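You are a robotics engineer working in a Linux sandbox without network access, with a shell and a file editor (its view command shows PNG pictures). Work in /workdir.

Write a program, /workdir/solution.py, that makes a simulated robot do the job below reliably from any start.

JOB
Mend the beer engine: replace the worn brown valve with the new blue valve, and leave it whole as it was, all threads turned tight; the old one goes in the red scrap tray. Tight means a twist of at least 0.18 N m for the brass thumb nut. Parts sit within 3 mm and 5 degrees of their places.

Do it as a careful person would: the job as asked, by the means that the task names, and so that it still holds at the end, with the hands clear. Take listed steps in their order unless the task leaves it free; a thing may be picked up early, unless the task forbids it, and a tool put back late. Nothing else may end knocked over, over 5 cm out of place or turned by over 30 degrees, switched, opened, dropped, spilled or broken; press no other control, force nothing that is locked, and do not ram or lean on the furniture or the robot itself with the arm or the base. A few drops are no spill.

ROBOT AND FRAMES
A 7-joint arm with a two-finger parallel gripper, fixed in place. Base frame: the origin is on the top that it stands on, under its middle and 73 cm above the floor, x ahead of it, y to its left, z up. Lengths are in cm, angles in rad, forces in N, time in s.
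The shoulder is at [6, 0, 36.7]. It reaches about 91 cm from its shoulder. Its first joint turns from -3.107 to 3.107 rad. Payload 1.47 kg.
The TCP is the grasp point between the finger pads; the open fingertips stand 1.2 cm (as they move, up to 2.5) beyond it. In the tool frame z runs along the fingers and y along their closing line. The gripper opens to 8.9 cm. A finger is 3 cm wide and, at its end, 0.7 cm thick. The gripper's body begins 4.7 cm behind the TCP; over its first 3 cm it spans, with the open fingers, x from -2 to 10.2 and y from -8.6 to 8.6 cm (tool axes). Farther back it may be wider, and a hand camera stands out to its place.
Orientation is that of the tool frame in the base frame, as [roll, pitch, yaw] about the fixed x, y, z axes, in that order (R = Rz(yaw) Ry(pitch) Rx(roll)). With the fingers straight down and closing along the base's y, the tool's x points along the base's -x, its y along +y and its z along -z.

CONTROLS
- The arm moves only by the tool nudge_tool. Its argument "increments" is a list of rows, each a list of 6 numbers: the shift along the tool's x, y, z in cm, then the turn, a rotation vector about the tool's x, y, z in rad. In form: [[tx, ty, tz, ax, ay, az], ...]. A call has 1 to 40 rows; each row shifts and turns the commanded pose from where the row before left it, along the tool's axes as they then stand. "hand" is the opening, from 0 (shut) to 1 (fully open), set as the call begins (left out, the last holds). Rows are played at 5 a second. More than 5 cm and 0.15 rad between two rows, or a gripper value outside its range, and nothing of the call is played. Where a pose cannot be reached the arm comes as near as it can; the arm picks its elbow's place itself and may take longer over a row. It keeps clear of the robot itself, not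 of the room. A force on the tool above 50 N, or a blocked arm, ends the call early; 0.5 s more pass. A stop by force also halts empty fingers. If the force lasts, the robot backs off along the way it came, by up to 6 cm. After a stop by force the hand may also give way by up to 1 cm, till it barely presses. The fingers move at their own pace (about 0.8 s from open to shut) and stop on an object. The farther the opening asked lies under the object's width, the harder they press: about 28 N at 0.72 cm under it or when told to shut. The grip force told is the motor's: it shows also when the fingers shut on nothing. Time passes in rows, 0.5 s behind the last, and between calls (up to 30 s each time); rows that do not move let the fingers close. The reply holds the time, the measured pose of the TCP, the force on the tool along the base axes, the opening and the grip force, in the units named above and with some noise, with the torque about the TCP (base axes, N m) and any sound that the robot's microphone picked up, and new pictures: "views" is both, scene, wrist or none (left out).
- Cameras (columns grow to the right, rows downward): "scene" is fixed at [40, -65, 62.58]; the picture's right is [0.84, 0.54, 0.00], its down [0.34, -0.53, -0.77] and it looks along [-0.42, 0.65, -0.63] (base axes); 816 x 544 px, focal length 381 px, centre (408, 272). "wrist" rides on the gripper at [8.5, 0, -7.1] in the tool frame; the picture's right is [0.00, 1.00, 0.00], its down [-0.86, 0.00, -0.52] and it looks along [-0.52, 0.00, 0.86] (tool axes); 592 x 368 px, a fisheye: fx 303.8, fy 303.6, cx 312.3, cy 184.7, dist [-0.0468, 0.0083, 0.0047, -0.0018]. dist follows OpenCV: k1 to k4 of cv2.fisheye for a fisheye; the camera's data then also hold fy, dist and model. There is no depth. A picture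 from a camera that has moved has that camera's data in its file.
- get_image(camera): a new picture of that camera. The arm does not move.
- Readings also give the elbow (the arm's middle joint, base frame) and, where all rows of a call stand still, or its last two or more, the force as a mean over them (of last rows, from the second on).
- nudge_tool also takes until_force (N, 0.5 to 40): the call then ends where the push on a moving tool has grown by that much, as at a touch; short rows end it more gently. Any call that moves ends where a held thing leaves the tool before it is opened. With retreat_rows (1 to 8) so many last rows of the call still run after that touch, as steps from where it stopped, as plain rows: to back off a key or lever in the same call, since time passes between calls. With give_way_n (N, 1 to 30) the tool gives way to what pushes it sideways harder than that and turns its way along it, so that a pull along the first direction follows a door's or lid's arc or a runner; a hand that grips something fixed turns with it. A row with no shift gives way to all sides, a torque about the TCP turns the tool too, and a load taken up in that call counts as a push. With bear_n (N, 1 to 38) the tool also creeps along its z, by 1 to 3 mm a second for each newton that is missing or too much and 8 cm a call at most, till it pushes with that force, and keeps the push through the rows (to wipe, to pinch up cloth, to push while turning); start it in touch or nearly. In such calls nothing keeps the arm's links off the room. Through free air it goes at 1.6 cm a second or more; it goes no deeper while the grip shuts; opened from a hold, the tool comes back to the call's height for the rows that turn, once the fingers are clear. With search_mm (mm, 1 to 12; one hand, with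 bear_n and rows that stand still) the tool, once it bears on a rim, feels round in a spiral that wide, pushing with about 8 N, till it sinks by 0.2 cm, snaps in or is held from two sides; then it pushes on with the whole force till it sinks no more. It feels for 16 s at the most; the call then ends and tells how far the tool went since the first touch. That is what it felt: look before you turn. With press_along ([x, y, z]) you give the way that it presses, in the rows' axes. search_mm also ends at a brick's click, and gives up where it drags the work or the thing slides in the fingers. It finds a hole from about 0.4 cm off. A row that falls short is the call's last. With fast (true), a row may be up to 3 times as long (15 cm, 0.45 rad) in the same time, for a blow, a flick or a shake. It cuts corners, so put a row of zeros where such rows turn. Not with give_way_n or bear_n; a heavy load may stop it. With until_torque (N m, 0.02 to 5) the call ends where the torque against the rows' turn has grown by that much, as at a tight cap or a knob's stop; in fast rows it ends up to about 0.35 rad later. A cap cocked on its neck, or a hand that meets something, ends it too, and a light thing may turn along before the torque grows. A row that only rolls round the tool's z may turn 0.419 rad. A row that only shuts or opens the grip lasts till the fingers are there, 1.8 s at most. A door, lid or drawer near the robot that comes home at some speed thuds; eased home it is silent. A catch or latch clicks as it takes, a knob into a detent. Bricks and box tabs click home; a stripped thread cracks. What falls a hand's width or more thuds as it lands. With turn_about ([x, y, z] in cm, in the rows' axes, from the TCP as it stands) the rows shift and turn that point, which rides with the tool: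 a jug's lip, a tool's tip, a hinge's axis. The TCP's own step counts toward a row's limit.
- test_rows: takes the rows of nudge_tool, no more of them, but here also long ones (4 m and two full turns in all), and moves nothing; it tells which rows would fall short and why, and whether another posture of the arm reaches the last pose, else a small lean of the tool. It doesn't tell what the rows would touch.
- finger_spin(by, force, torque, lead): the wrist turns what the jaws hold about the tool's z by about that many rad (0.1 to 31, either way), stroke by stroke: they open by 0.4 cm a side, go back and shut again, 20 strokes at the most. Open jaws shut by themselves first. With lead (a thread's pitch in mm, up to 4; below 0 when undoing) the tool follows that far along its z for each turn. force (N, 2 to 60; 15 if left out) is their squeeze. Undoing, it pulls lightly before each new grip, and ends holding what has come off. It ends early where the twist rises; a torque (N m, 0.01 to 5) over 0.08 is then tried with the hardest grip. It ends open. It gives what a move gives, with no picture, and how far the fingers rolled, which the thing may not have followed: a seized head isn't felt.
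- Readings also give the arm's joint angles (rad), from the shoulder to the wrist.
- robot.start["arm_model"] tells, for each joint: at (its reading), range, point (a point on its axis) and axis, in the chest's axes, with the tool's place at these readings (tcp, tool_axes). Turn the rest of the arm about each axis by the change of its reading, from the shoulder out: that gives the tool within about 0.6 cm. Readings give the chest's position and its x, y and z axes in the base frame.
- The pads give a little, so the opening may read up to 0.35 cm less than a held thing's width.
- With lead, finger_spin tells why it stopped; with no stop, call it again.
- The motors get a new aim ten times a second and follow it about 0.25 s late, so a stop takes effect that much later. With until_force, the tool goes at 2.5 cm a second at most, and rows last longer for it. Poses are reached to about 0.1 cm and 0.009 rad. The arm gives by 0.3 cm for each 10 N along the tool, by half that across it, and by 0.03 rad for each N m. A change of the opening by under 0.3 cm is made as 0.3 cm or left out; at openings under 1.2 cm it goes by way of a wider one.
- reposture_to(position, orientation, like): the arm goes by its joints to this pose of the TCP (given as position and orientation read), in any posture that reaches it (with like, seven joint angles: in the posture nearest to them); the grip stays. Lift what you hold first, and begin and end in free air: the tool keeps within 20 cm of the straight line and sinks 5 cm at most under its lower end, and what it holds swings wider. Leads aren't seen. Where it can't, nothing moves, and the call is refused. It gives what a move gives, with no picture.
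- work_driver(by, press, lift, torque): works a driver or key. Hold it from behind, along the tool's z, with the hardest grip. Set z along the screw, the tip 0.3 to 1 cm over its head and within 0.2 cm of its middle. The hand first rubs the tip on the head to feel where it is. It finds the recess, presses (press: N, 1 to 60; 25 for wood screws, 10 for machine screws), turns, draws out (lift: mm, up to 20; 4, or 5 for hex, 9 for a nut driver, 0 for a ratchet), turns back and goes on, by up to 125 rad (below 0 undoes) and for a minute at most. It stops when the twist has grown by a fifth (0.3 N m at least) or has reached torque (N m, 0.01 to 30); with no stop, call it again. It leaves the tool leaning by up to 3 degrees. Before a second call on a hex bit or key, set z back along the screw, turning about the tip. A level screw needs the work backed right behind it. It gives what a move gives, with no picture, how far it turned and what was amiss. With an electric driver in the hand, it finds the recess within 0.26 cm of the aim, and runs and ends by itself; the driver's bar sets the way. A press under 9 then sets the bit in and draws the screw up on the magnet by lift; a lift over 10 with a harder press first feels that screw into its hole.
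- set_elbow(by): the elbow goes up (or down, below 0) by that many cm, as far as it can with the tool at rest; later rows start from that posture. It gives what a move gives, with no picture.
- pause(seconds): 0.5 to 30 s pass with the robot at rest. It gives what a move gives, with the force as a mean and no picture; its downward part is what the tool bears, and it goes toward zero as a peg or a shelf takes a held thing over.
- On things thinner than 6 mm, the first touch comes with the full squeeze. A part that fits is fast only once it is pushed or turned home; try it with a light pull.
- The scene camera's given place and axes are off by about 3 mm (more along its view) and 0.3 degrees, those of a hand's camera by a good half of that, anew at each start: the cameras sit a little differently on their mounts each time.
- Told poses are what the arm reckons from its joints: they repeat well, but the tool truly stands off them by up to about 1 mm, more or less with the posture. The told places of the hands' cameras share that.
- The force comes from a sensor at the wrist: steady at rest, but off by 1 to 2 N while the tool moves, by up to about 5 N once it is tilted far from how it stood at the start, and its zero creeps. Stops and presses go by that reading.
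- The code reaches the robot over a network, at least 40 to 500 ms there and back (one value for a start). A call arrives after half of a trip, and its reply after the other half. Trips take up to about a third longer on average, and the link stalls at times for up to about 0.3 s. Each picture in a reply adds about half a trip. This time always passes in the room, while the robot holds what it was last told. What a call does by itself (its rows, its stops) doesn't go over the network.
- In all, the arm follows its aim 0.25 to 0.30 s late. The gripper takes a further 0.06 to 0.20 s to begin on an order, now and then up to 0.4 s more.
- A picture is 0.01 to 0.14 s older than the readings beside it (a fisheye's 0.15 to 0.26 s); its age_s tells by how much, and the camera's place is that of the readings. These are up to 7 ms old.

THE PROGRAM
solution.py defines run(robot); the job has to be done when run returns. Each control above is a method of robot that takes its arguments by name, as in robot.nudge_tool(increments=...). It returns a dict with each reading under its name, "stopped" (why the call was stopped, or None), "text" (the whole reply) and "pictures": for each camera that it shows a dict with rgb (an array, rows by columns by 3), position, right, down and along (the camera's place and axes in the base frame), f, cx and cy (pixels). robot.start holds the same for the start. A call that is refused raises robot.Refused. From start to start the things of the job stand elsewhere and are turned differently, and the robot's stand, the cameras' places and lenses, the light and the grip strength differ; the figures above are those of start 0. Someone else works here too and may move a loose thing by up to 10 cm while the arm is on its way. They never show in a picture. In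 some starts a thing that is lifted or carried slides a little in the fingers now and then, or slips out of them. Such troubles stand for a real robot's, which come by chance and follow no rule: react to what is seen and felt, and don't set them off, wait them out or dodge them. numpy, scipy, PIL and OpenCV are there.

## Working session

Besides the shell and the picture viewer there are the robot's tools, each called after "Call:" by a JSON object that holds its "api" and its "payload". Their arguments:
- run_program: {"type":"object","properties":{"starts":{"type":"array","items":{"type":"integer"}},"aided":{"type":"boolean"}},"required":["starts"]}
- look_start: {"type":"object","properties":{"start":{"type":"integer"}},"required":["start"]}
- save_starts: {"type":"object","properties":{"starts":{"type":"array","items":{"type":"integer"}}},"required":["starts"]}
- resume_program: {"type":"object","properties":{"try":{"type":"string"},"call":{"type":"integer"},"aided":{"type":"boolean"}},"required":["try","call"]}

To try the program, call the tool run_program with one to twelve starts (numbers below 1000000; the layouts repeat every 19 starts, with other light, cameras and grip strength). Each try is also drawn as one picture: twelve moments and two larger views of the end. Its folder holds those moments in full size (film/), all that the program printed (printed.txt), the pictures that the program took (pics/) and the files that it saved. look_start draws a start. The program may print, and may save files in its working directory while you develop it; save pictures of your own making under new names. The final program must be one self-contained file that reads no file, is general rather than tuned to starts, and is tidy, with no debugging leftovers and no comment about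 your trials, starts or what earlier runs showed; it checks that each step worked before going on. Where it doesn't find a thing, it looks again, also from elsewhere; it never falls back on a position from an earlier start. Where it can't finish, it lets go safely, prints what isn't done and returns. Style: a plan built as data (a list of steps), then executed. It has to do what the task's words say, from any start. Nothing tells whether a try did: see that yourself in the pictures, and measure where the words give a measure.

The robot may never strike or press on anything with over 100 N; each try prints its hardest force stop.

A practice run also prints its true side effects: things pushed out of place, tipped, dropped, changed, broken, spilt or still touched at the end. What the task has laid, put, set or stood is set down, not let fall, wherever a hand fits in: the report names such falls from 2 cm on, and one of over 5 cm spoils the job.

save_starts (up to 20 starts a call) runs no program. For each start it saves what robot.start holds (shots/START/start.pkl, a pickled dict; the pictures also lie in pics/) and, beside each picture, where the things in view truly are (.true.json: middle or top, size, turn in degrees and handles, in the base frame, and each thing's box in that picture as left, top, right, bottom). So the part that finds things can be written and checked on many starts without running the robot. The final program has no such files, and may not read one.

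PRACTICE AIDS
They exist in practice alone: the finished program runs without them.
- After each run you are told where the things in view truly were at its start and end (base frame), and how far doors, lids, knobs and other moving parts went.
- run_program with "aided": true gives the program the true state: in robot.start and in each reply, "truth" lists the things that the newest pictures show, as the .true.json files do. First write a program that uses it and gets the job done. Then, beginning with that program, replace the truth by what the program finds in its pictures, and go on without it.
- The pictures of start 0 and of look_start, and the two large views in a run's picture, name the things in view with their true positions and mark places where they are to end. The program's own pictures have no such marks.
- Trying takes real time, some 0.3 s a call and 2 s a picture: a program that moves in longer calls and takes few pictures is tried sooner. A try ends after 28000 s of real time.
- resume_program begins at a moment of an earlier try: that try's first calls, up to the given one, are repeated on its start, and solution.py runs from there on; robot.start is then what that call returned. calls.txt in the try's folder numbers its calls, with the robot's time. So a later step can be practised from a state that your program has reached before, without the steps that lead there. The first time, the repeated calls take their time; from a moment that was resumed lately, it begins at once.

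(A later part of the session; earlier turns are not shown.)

View /workdir/tmp/a.png

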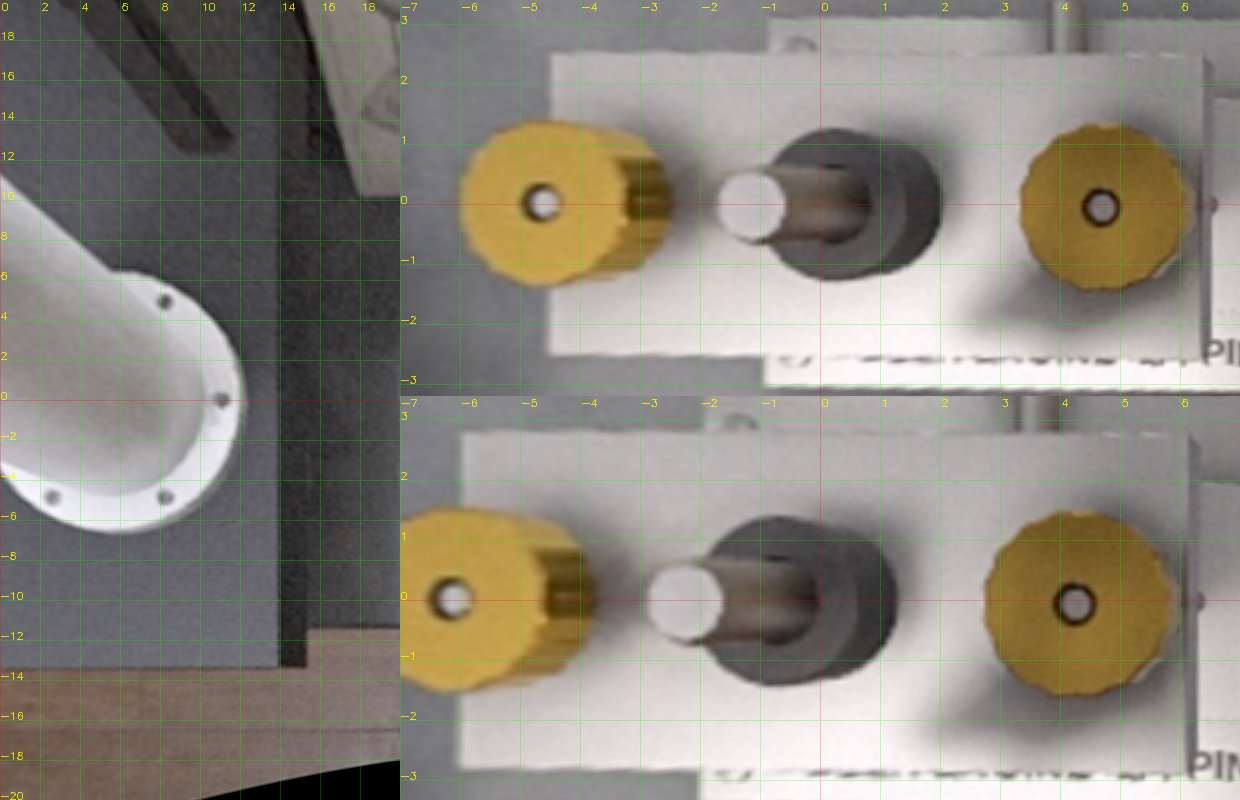

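View /workdir/tmp/b.png

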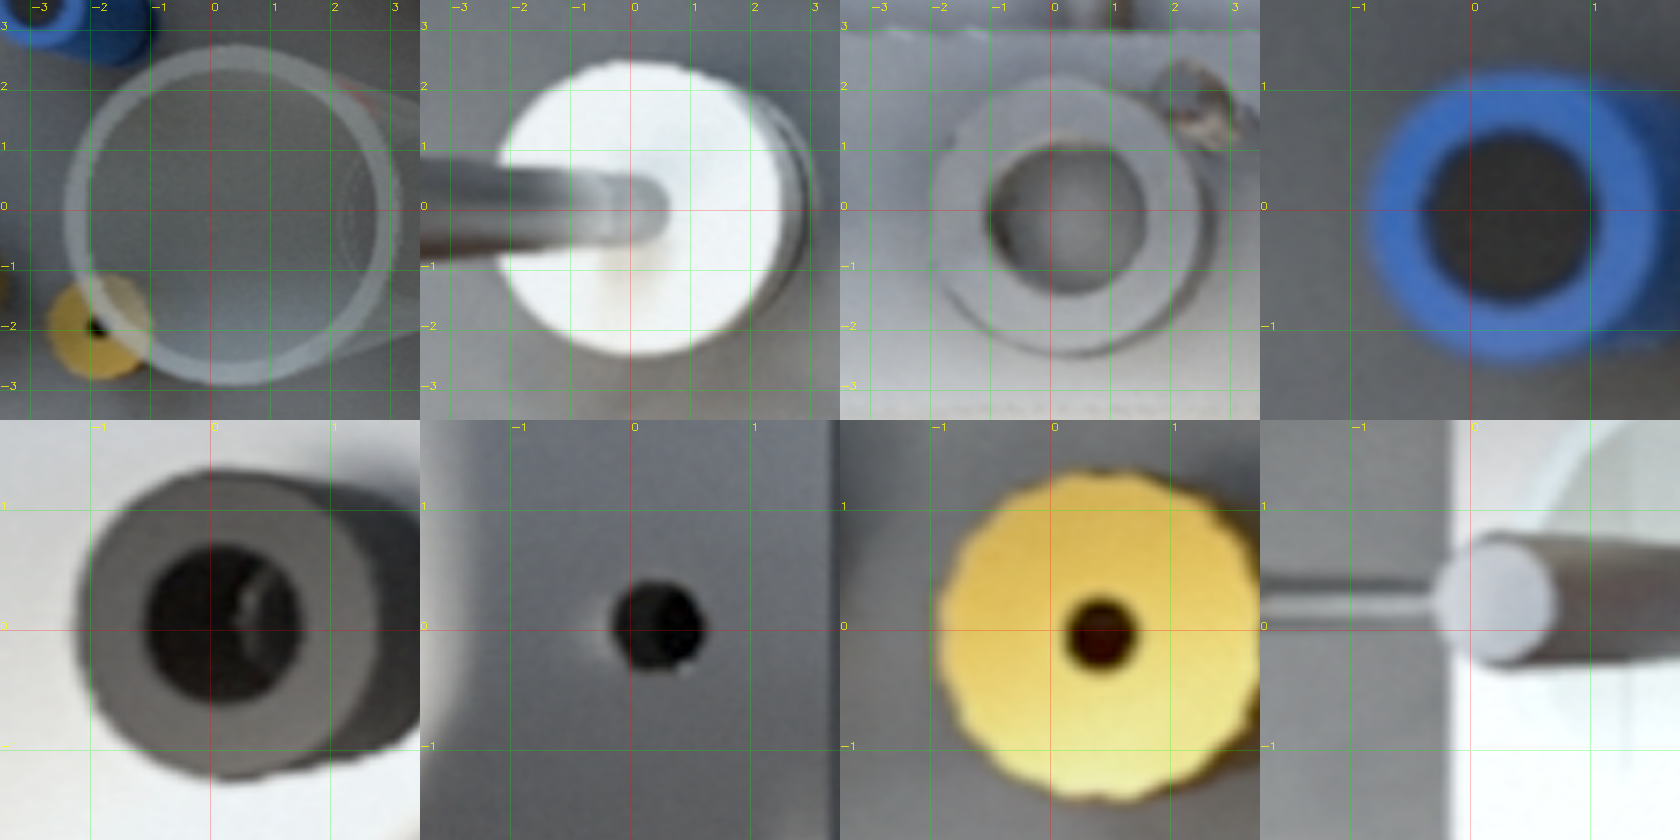

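```bash
cd /workdir && ls && cat geo.py && cat lib0.py && cat ex5.py && cat mont.py
```

```text
an1.py
an2.py
ex1.py
ex2.py
ex3.py
ex4.py
ex5.py
geo.py
lib0.py
mont.py
pics
runs
shots
solution.py
start0
tmp
import numpy as np, cv2, json
from scipy.spatial.transform import Rotation as Rot
def loadpic(base):
    c=json.load(open(base+'.json')); c['rgb']=cv2.imread(base+'.png')[...,::-1].copy(); return c
def project(c,P):
    P=np.asarray(P,float)-np.array(c['position'])
    x,y,z=P@np.array(c['right']),P@np.array(c['down']),P@np.array(c['along'])
    if 'dist' in c:
        r=np.hypot(x,y); t=np.arctan2(r,z); k=c['dist']; t2=t*t
        s=t*(1+t2*(k[0]+t2*(k[1]+t2*(k[2]+t2*k[3]))))/np.maximum(r,1e-9)
        return np.stack([c['cx']+c['f']*x*s,c['cy']+c['fy']*y*s],-1)
    return np.stack([c['cx']+c['f']*x/z,c['cy']+c['f']*y/z],-1)
def rect(c,o,u,v,ur,vr,ppc=30,grid=1,gain=1):
    us=np.arange(ur[0],ur[1],1/ppc); vs=np.arange(vr[1],vr[0],-1/ppc)
    P=np.array(o)+us[None,:,None]*np.array(u)+vs[:,None,None]*np.array(v)
    m=project(c,P).astype(np.float32)
    im=cv2.remap(c['rgb'][...,::-1].copy(),m[...,0],m[...,1],cv2.INTER_CUBIC)
    if gain!=1: im=(255*(im/255.)**(1/gain)).astype(np.uint8)
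    if grid:
        ov=im.copy()
        for g in np.arange(np.ceil(ur[0]),ur[1],grid):
            x=int(round((g-ur[0])*ppc)); cv2.line(ov,(x,0),(x,im.shape[0]),(0,255,0) if g else (0,0,255),1); cv2.putText(im,'%g'%g,(x+1,10),0,0.35,(0,255,255))
        for g in np.arange(np.ceil(vr[0]),vr[1],grid):
            y=int(round((vr[1]-g)*ppc)); cv2.line(ov,(0,y),(im.shape[1],y),(0,255,0) if g else (0,0,255),1); cv2.putText(im,'%g'%g,(0,y-1),0,0.35,(0,255,255))
        im=cv2.addWeighted(im,0.75,ov,0.25,0)
    return im
import numpy as np, pickle
from scipy.spatial.transform import Rotation as Rot
def rot(r): return Rot.from_euler('xyz', r['orientation']).as_matrix()
def down(yaw):
    "tool x (camera side) points along yaw"
    x=np.array([np.cos(yaw),np.sin(yaw),0]); z=np.array([0,0,-1.])
    return np.column_stack([x,np.cross(z,x),z])
SKIP=('chest','elbow','joints allow','truth','clock','joint angles','ft_torque','orientation','position')
class Arm:
    def __init__(s,robot):
        s.r=robot; s.last=robot.start; s.n=0; s.sync()
    def sync(s): s.cp=s.p; s.cR=s.R
    @property
    def p(s): return np.array(s.last['position'],float)
    @property
    def R(s): return rot(s.last)
    @property
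    def F(s): return np.array(s.last.get('mean force',s.last['wrist_force']),float)
    def rows(s,p,R,step=3.0,astep=0.12):
        p0,R0=s.cp,s.cR
        rv=Rot.from_matrix(R0.T@R).as_rotvec()
        n=int(max(1,np.ceil(np.linalg.norm(p-p0)/step),np.ceil(np.linalg.norm(rv)/astep)))
        out=[];Rk=R0
        for k in range(n):
            out.append([*(Rk.T@((p-p0)/n)),*(rv/n)]); Rk=Rk@Rot.from_rotvec(rv/n).as_matrix()
        return [[float(v) for v in r] for r in out]
    def do(s,name,quiet=False,**k):
        r=getattr(s.r,name)(**k); s.n+=1
        if name=='get_image':
            s.last=dict(s.last,truth=r.get('truth',[]),pictures=r['pictures']); return r
        s.last=r
        if not quiet:
            R=s.R
            print(s.n,'%.0fs'%r['clock'],name[:2],*['%s=%s'%(a[:7],round(b,2) if isinstance(b,float) else b) for a,b in k.items() if a!='increments'],'>',r['position'],'tilt',np.round(R[:2,2],3),'yaw %.2f q7 %.2f'%(np.arctan2(R[1,0],R[0,0]),r['joint angles'][6]),'F',s.F,'T',r['ft_torque'],'w',r['width'],'g',r['grasp_force'],' | '.join(l[:110] for l in r['text'].split('\n') if not l.startswith(SKIP+('wrist_f','mean f','width','grasp_f'))))
        return s.last
    def play(s,rows,**k):
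        p0=s.cp.copy()
        s.do('nudge_tool',increments=rows,**k)
        for r in rows:
            s.cp=s.cp+s.cR@np.array(r[:3]); s.cR=s.cR@Rot.from_rotvec(r[3:]).as_matrix()
        if any(x in k for x in('bear_n','give_way_n')): s.sync()
        elif s.last['stopped']:
            d=s.cp-p0; n=np.linalg.norm(d)
            if n>0.05 and 'until_torque' not in k: s.cp=p0+d*((s.p-p0)@d)/n/n
            else: s.cp[2]=s.p[2]; s.cR=down(np.arctan2(s.R[1,0],s.R[0,0]))
        return s.last
    def go(s,p,R=None,step=3.0,still=0,**k):
        R=s.cR if R is None else R
        rows=s.rows(np.array(p,float),R,step)+[[0]*6]*still
        while rows:
            kk=dict(k)
            if len(rows)>40: kk.pop('views',None)
            s.play(rows[:40],**kk); rows=rows[40:]
            if s.last['stopped']: break
        return s.last
    def fine(s,p,R=None,n=3,tol=0.025,**k):
        p=np.array(p,float); R=s.cR if R is None else R
        s.go(p,R,still=1,**k)
        for i in range(n):
            e=p-s.p; rv=Rot.from_matrix(R@s.R.T)
            if np.linalg.norm(e)<tol and rv.magnitude()<0.003: break
            s.go(s.cp+e,rv.as_matrix()@s.cR,still=1)
        s.cp=p; s.cR=R
    def roll(s,ang,dz=0,astep=0.41,still=0,**k):
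        n=int(np.ceil(abs(ang)/astep))
        return s.play([[0,0,dz/n,0,0,ang/n]]*n+[[0]*6]*still,**k)
    def hand(s,w,n=1,**k): return s.play([[0]*6]*n,hand=w/8.89,**k)
    def truth(s,*names):
        for t in s.last.get('truth',[]):
            if not names or any(n in t['name'] for n in names): print('      ',t['name'],t.get('centre'),t['yaw'],t.get('tilt'),t.get('foot_top_z'))
LOG=[]
def wrap(a): return (a+np.pi)%(2*np.pi)-np.pi
def run(robot):
    try: run1(robot)
    finally: pickle.dump(LOG,open('log.pkl','wb'))
def run1(robot):
    a=Arm(robot)
    f=a.do
    def do(name,quiet=False,**k):
        r=f(name,quiet=True,**k)
        d={x:y for x,y in r.items() if x!='pictures'}; d['call']=(name,k); d['pictures']=r.get('pictures',{}); LOG.append(d); return r
    a.do=do
    def th(n): return [t for t in a.last['truth'] if t['name']==n]
    t=th('top plate')[0]; c=np.array(t['centre'][:2]); yaw=np.radians(t['yaw'])
    ex=np.array([np.cos(yaw),np.sin(yaw)]); ey=np.array([-ex[1],ex[0]])
    S=np.array([6.,0]); out=1 if (c-S)@ex>0 else -1
    def az(p): return np.arctan2(p[1],p[0]-6)
    def arc(p,y,**k):
        p0=a.cp.copy(); p=np.array(p,float); y0=np.arctan2(a.cR[1,0],a.cR[0,0])
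        a0,a1=az(p0),az(p); r0,r1=np.hypot(*(p0[:2]-S)),np.hypot(*(p[:2]-S))
        q7=a.last['joint angles'][6]; rel0=-q7+wrap(y0-a0+q7); rel1=wrap(y-a1)
        n=int(max(1,np.ceil(abs(rel1+a1-rel0-a0)/0.14),np.ceil((abs(a1-a0)*max(r0,r1)+abs(r1-r0)+abs(p[2]-p0[2]))/4)))
        rows=[];P,R=p0,a.cR
        for i in range(1,n+1):
            s=i/n; an=a0+(a1-a0)*s; r=r0+(r1-r0)*s
            Q=np.array([6+r*np.cos(an),r*np.sin(an),p0[2]+(p[2]-p0[2])*s]); R1=down(an+rel0+(rel1-rel0)*s)
            rows.append([float(v) for v in (*(R.T@(Q-P)),*Rot.from_matrix(R.T@R1).as_rotvec())]); P,R=Q,R1
        rows+=[[0]*6]*2
        if len(rows)>40: a.play(rows[:30]); rows=rows[30:]
        a.play(rows,**k)
    def planar():
        q=a.last['joint angles']; y=np.arctan2(a.cR[1,0],a.cR[0,0])
        a.do('reposture_to',position=[float(v) for v in a.cp],orientation=[np.pi,0,float(y)],like=[az(a.cp),q[1],0,q[3],0,q[5],wrap(az(a.cp)-y)])
    front=yaw-np.pi/2; along=yaw if out>0 else yaw+np.pi
    arc([*(c-12*ey),36],front,views='wrist'); planar()
    arc([*(c-12*ey+out*20*ex),36],front,views='wrist')
    arc([*(c+out*2*ex),27],along,views='wrist')
    arc([*c,19],front,views='wrist')
    arc([*c,19],along,views='wrist')
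    arc([*c,19],front+np.pi,views='wrist')
    arc([*c,19],along)
    for i in range(4):
        v=np.array(th('blue valve')[0]['centre']) if th('blue valve') else v
        if i==0:
            arc([*v[:2],19],along,hand=4.5/8.89,views='wrist')
            v=np.array(th('blue valve')[0]['centre'])
        arc([*v[:2],9],along,views='wrist' if i==0 else 'none')
        if np.linalg.norm(np.array(th('blue valve')[0]['centre'])-v)>0.5: print('moved'); continue
        a.go([*v[:2],3.6],step=1,until_force=5)
        if a.last['stopped']: a.go([*v[:2],20]); break
        a.hand(1.9,n=3)
        for z in (4.6,7,12,19): a.go([*v[:2],z],step=1)
        a.go([*(v[:2]+out*8*ex),19]); a.go([*v[:2],19]); a.go([*v[:2],6])
        a.go([*v[:2],2.7],step=0.2,until_force=3)
        a.hand(4.5,n=2); a.go([*v[:2],9],views='wrist' if i==3 else 'none')
        if th('blue valve')[0]['tilt']>10: a.do('get_image',camera='wrist'); break
import sys,cv2,numpy as np
# mont.py out cols scale [crop x0,y0,x1,y1] files
out,cols,sc=sys.argv[1],int(sys.argv[2]),float(sys.argv[3]); fs=sys.argv[4:]
crop=None
if ',' in fs[0]: crop=[int(v) for v in fs[0].split(',')]; fs=fs[1:]
ims=[]
for f in fs:
    im=cv2.imread(f)
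    if crop: im=im[crop[1]:crop[3],crop[0]:crop[2]]
    im=cv2.resize(im,None,fx=sc,fy=sc,interpolation=cv2.INTER_CUBIC if sc>=1 else cv2.INTER_AREA)
    if ims: im=cv2.resize(im,(ims[0].shape[1],ims[0].shape[0]))
    cv2.putText(im,f.split('/')[-1][:-4],(4,14),0,0.5,(0,255,255),1)
    ims.append(im)
while len(ims)%cols: ims.append(np.zeros_like(ims[0]))
cv2.imwrite(out,np.vstack([np.hstack(ims[r:r+cols]) for r in range(0,len(ims),cols)]))
```

View /workdir/start0/pics/000_scene.png

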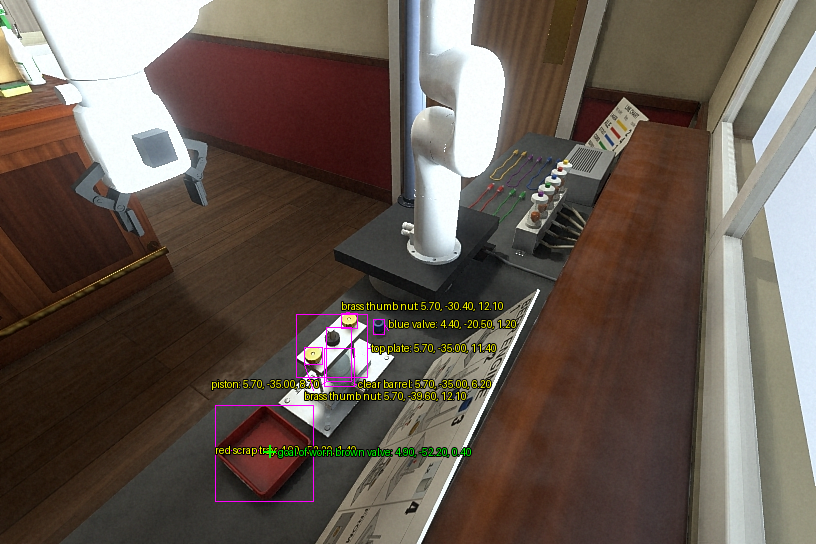

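```bash
cd /workdir && python3 mont.py tmp/m1.png 4 0.55 $(for i in 1 2 3 4 5 6 7 8 9 10 11 12; do ls shots/$i/pics/*scene.png; done) && python3 mont.py tmp/m2.png 4 0.55 $(for i in 0 13 14 15 16 17 18; do ls shots/$i/pics/*scene.png; done) && cat an1.py && ls runs runs/012_start3 && python3 - <<'E'
import pickle,numpy as np
for i in range(19):
    s=pickle.load(open(f'shots/{i}/start.pkl','rb'))
    import json,glob
    t=json.load(open(glob.glob(f'shots/{i}/pics/*scene.true.json')[0]))
    t=t if isinstance(t,list) else t.get('things',t)
    d={x['name']:x for x in t}
    c=s['pictures']['scene']
    g=lambda n:(np.round(d[n]['centre'][:2],0).tolist() if n in d else None)
    print(i,'tcp',s['position'],'cam',np.round(c['position']).tolist(),'eng',g('top plate'),d['top plate']['yaw'],'valve',g('blue valve'),'tray',g('red scrap tray'))
E
```

```text
import pickle,glob,numpy as np
from geo import *
tiles=[]
for s in range(19):
    L=pickle.load(open(glob.glob(f'runs/01[123]_start{s}/log.pkl')[0],'rb'))
    prev=None;ev=[]
    for i,r in enumerate(L):
        v=[t for t in r['truth'] if t['name']=='blue valve']
        if not v: continue
        c=np.array(v[0]['centre']); rel=c-np.array(r['position']); held=r['grasp_force']>3
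        if prev is not None:
            if held and prev[2] and np.linalg.norm(rel-prev[1])>0.2: ev.append(f"slide@{i} {np.round(rel-prev[1],1)} tilt{v[0]['tilt']}")
            if not held and not prev[2] and np.linalg.norm(c-prev[0])>0.5: ev.append(f"moved@{i} t{r['clock']} tcp{np.round(-rel)} {np.round(c-prev[0],1)}")
        prev=(c,rel,held)
        if r['stopped'] and r['call'][1].get('until_force')==5: ev.append(f"stop@{i} z{r['position'][2]}")
        if 'heard' in r['text'] or 'reach' in r['text']: ev.append(f'{i}:'+[l for l in r['text'].split('\n') if 'heard' in l or 'reach' in l][0][:50])
    Q=np.array([r['joint angles'] for r in L])
    print(s,'max q3 %.2f q5 %.2f q7 %.2f min q6 %.2f max q4 %.2f'%(abs(Q[2:,2]).max(),abs(Q[2:,4]).max(),abs(Q[2:,6]).max(),Q[:,5].min(),Q[:,3].max()),'repost %.1fs'%(L[1]['clock']-L[0]['clock']),ev)
    t=[t for r in L for t in r['truth'] if t['name']=='top plate'][0]; y=np.radians(t['yaw']); ex=np.array([np.cos(y),np.sin(y),0]); ey=np.array([-ex[1],ex[0],0]); c=np.array([*t['centre'][:2],0])
    pics=[r['pictures']['wrist'] for r in L if 'wrist' in r['pictures']]
    im=rect(pics[0],c,ex,ey,(-42,42),(-24,24),7,grid=0,gain=1.4)
    def px(p): d=np.array([p[0],p[1],0])-c; return (int((d@ex+42)*7),int((24-d@ey)*7))
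    cv2.circle(im,px((6,0)),4,(0,0,255),-1); cv2.circle(im,px((6,0)),22*7,(0,0,255),1)
    cv2.polylines(im,[np.array([px(p) for p in ((16,16),(16,-16),(-16,-16),(-16,16))])],True,(0,255,255))
    cv2.putText(im,str(s),(5,20),0,0.7,(0,255,255),2); tiles.append(im)
tiles+=[0*im]*2
cv2.imwrite('tmp/a.png',np.vstack([np.hstack(tiles[i:i+3]) for i in range(0,21,3)]))
runs:
002_start4
003_start9
004_start4
005_start4
006_start4
007_start4
008_start4
009_start4
010_start4
011_start0
011_start1
011_start2
012_start10
012_start11
012_start12
012_start13
012_start14
012_start3
012_start4
012_start5
012_start6
012_start7
012_start8
012_start9
013_start15
013_start16
013_start17
013_start18

runs/012_start3:
calls.txt
film
film.png
log.pkl
pics
printed.txt
solution.py
0 tcp [-14.79, -42.98, 34.66] cam [40.0, -65.0, 63.0] eng [6.0, -35.0] -90.0 valve [4.0, -20.0] tray [5.0, -52.0]
1 tcp [-1.14, 49.71, 40.12] cam [40.0, -50.0, 63.0] eng [21.0, 29.0] 45.0 valve [37.0, 30.0] tray None
2 tcp [43.59, -15.56, 36.03] cam [5.0, 50.0, 63.0] eng [29.0, -21.0] -45.0 valve [38.0, -16.0] tray [51.0, -38.0]
3 tcp [37.59, -27.01, 42.69] cam [40.0, 65.0, 63.0] eng [24.0, -35.0] 90.0 valve [29.0, -23.0] tray None
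4 tcp [43.23, -16.62, 40.11] cam [40.0, -65.0, 63.0] eng [35.0, 6.0] 0.0 valve [51.0, 2.0] tray None
5 tcp [38.97, 31.39, 39.92] cam [5.0, -65.0, 79.0] eng [30.0, 6.0] 0.0 valve [51.0, -2.0] tray None
6 tcp [23.27, -30.59, 34.18] cam [5.0, -65.0, 63.0] eng [29.0, -21.0] -45.0 valve [42.0, -31.0] tray [51.0, -38.0]
7 tcp [39.51, 35.92, 38.22] cam [22.0, -65.0, 63.0] eng [35.0, 6.0] 0.0 valve [48.0, -2.0] tray None
8 tcp [6.99, 38.07, 35.39] cam [40.0, -65.0, 63.0] eng [24.0, 25.0] 45.0 valve [36.0, 35.0] tray None
9 tcp [44.11, 26.53, 39.75] cam [40.0, -50.0, 63.0] eng [21.0, 29.0] 45.0 valve [27.0, 42.0] tray None
10 tcp [41.29, -20.85, 32.96] cam [40.0, 65.0, 63.0] eng [42.0, -8.0] 135.0 valve [31.0, -10.0] tray [27.0, 6.0]
11 tcp [40.73, 15.24, 36.47] cam [40.0, -50.0, 63.0] eng [21.0, 22.0] 45.0 valve [27.0, 37.0] tray None
12 tcp [42.03, -17.27, 40.46] cam [22.0, 65.0, 79.0] eng [24.0, -35.0] 90.0 valve [24.0, -21.0] tray [26.0, -9.0]
13 tcp [35.71, 39.72, 40.58] cam [22.0, -50.0, 63.0] eng [21.0, 29.0] 45.0 valve [15.0, 36.0] tray [38.0, 51.0]
14 tcp [17.69, -36.78, 33.21] cam [40.0, -65.0, 63.0] eng [29.0, -21.0] -45.0 valve [32.0, -36.0] tray None
15 tcp [21.21, -29.25, 35.44] cam [40.0, 50.0, 63.0] eng [6.0, -35.0] -90.0 valve [14.0, -43.0] tray [10.0, -55.0]
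16 tcp [-4.06, 44.51, 40.05] cam [40.0, -65.0, 63.0] eng [21.0, 29.0] 45.0 valve [34.0, 35.0] tray None
17 tcp [35.44, 12.12, 39.79] cam [22.0, -65.0, 63.0] eng [21.0, 29.0] 45.0 valve [14.0, 34.0] tray None
18 tcp [30.93, -28.53, 39.38] cam [5.0, -65.0, 63.0] eng [22.0, -21.0] -45.0 valve [40.0, -28.0] tray [36.0, -39.0]
```

View /workdir/tmp/m1.png

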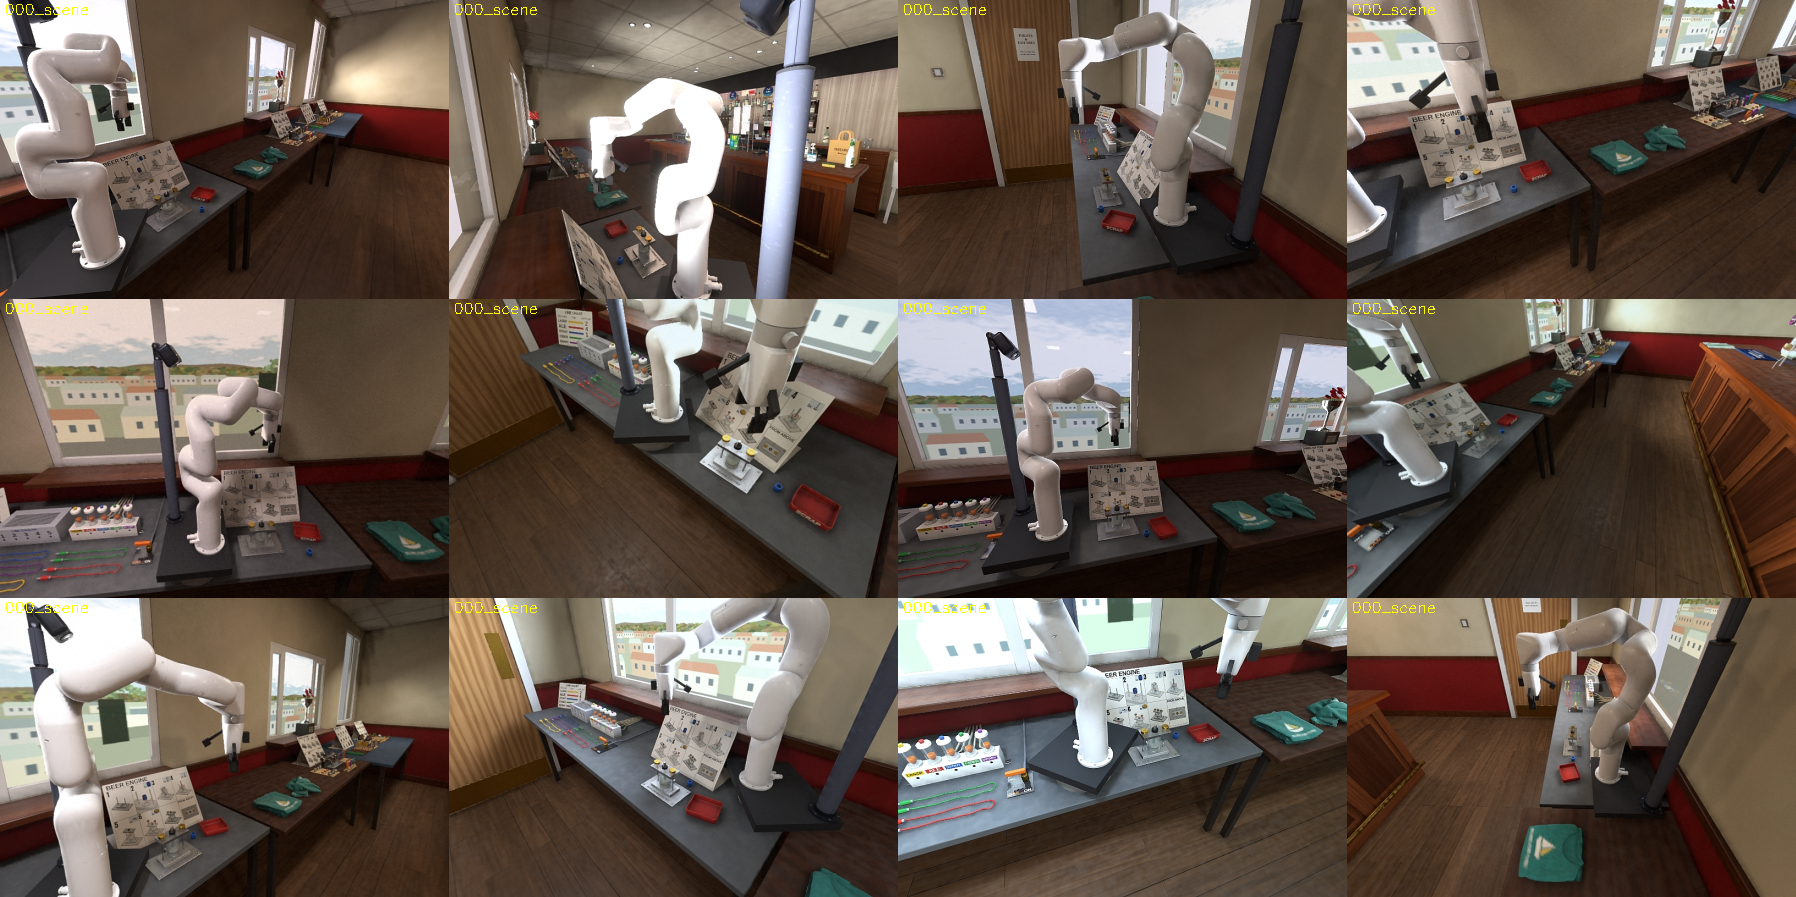

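```bash
cd /workdir && python3 an1.py >/dev/null && python3 - <<'E'
import pickle,glob,numpy as np,cv2
tiles=[]
for s in (0,3,5,9,13,17):
    L=pickle.load(open(glob.glob(f'runs/01[123]_start{s}/log.pkl')[0],'rb'))
    pics=[r['pictures']['wrist'] for r in L if 'wrist' in r['pictures']]
    tiles.append(np.hstack([pics[k]['rgb'][...,::-1] for k in (2,3,4)]))
cv2.imwrite('tmp/b.png',np.vstack(tiles))
print(pics[0].keys())
E
```

```text
dict_keys(['position', 'right', 'down', 'along', 'f', 'cx', 'cy', 'fy', 'dist', 'model', 'age_s', 'rgb'])
```

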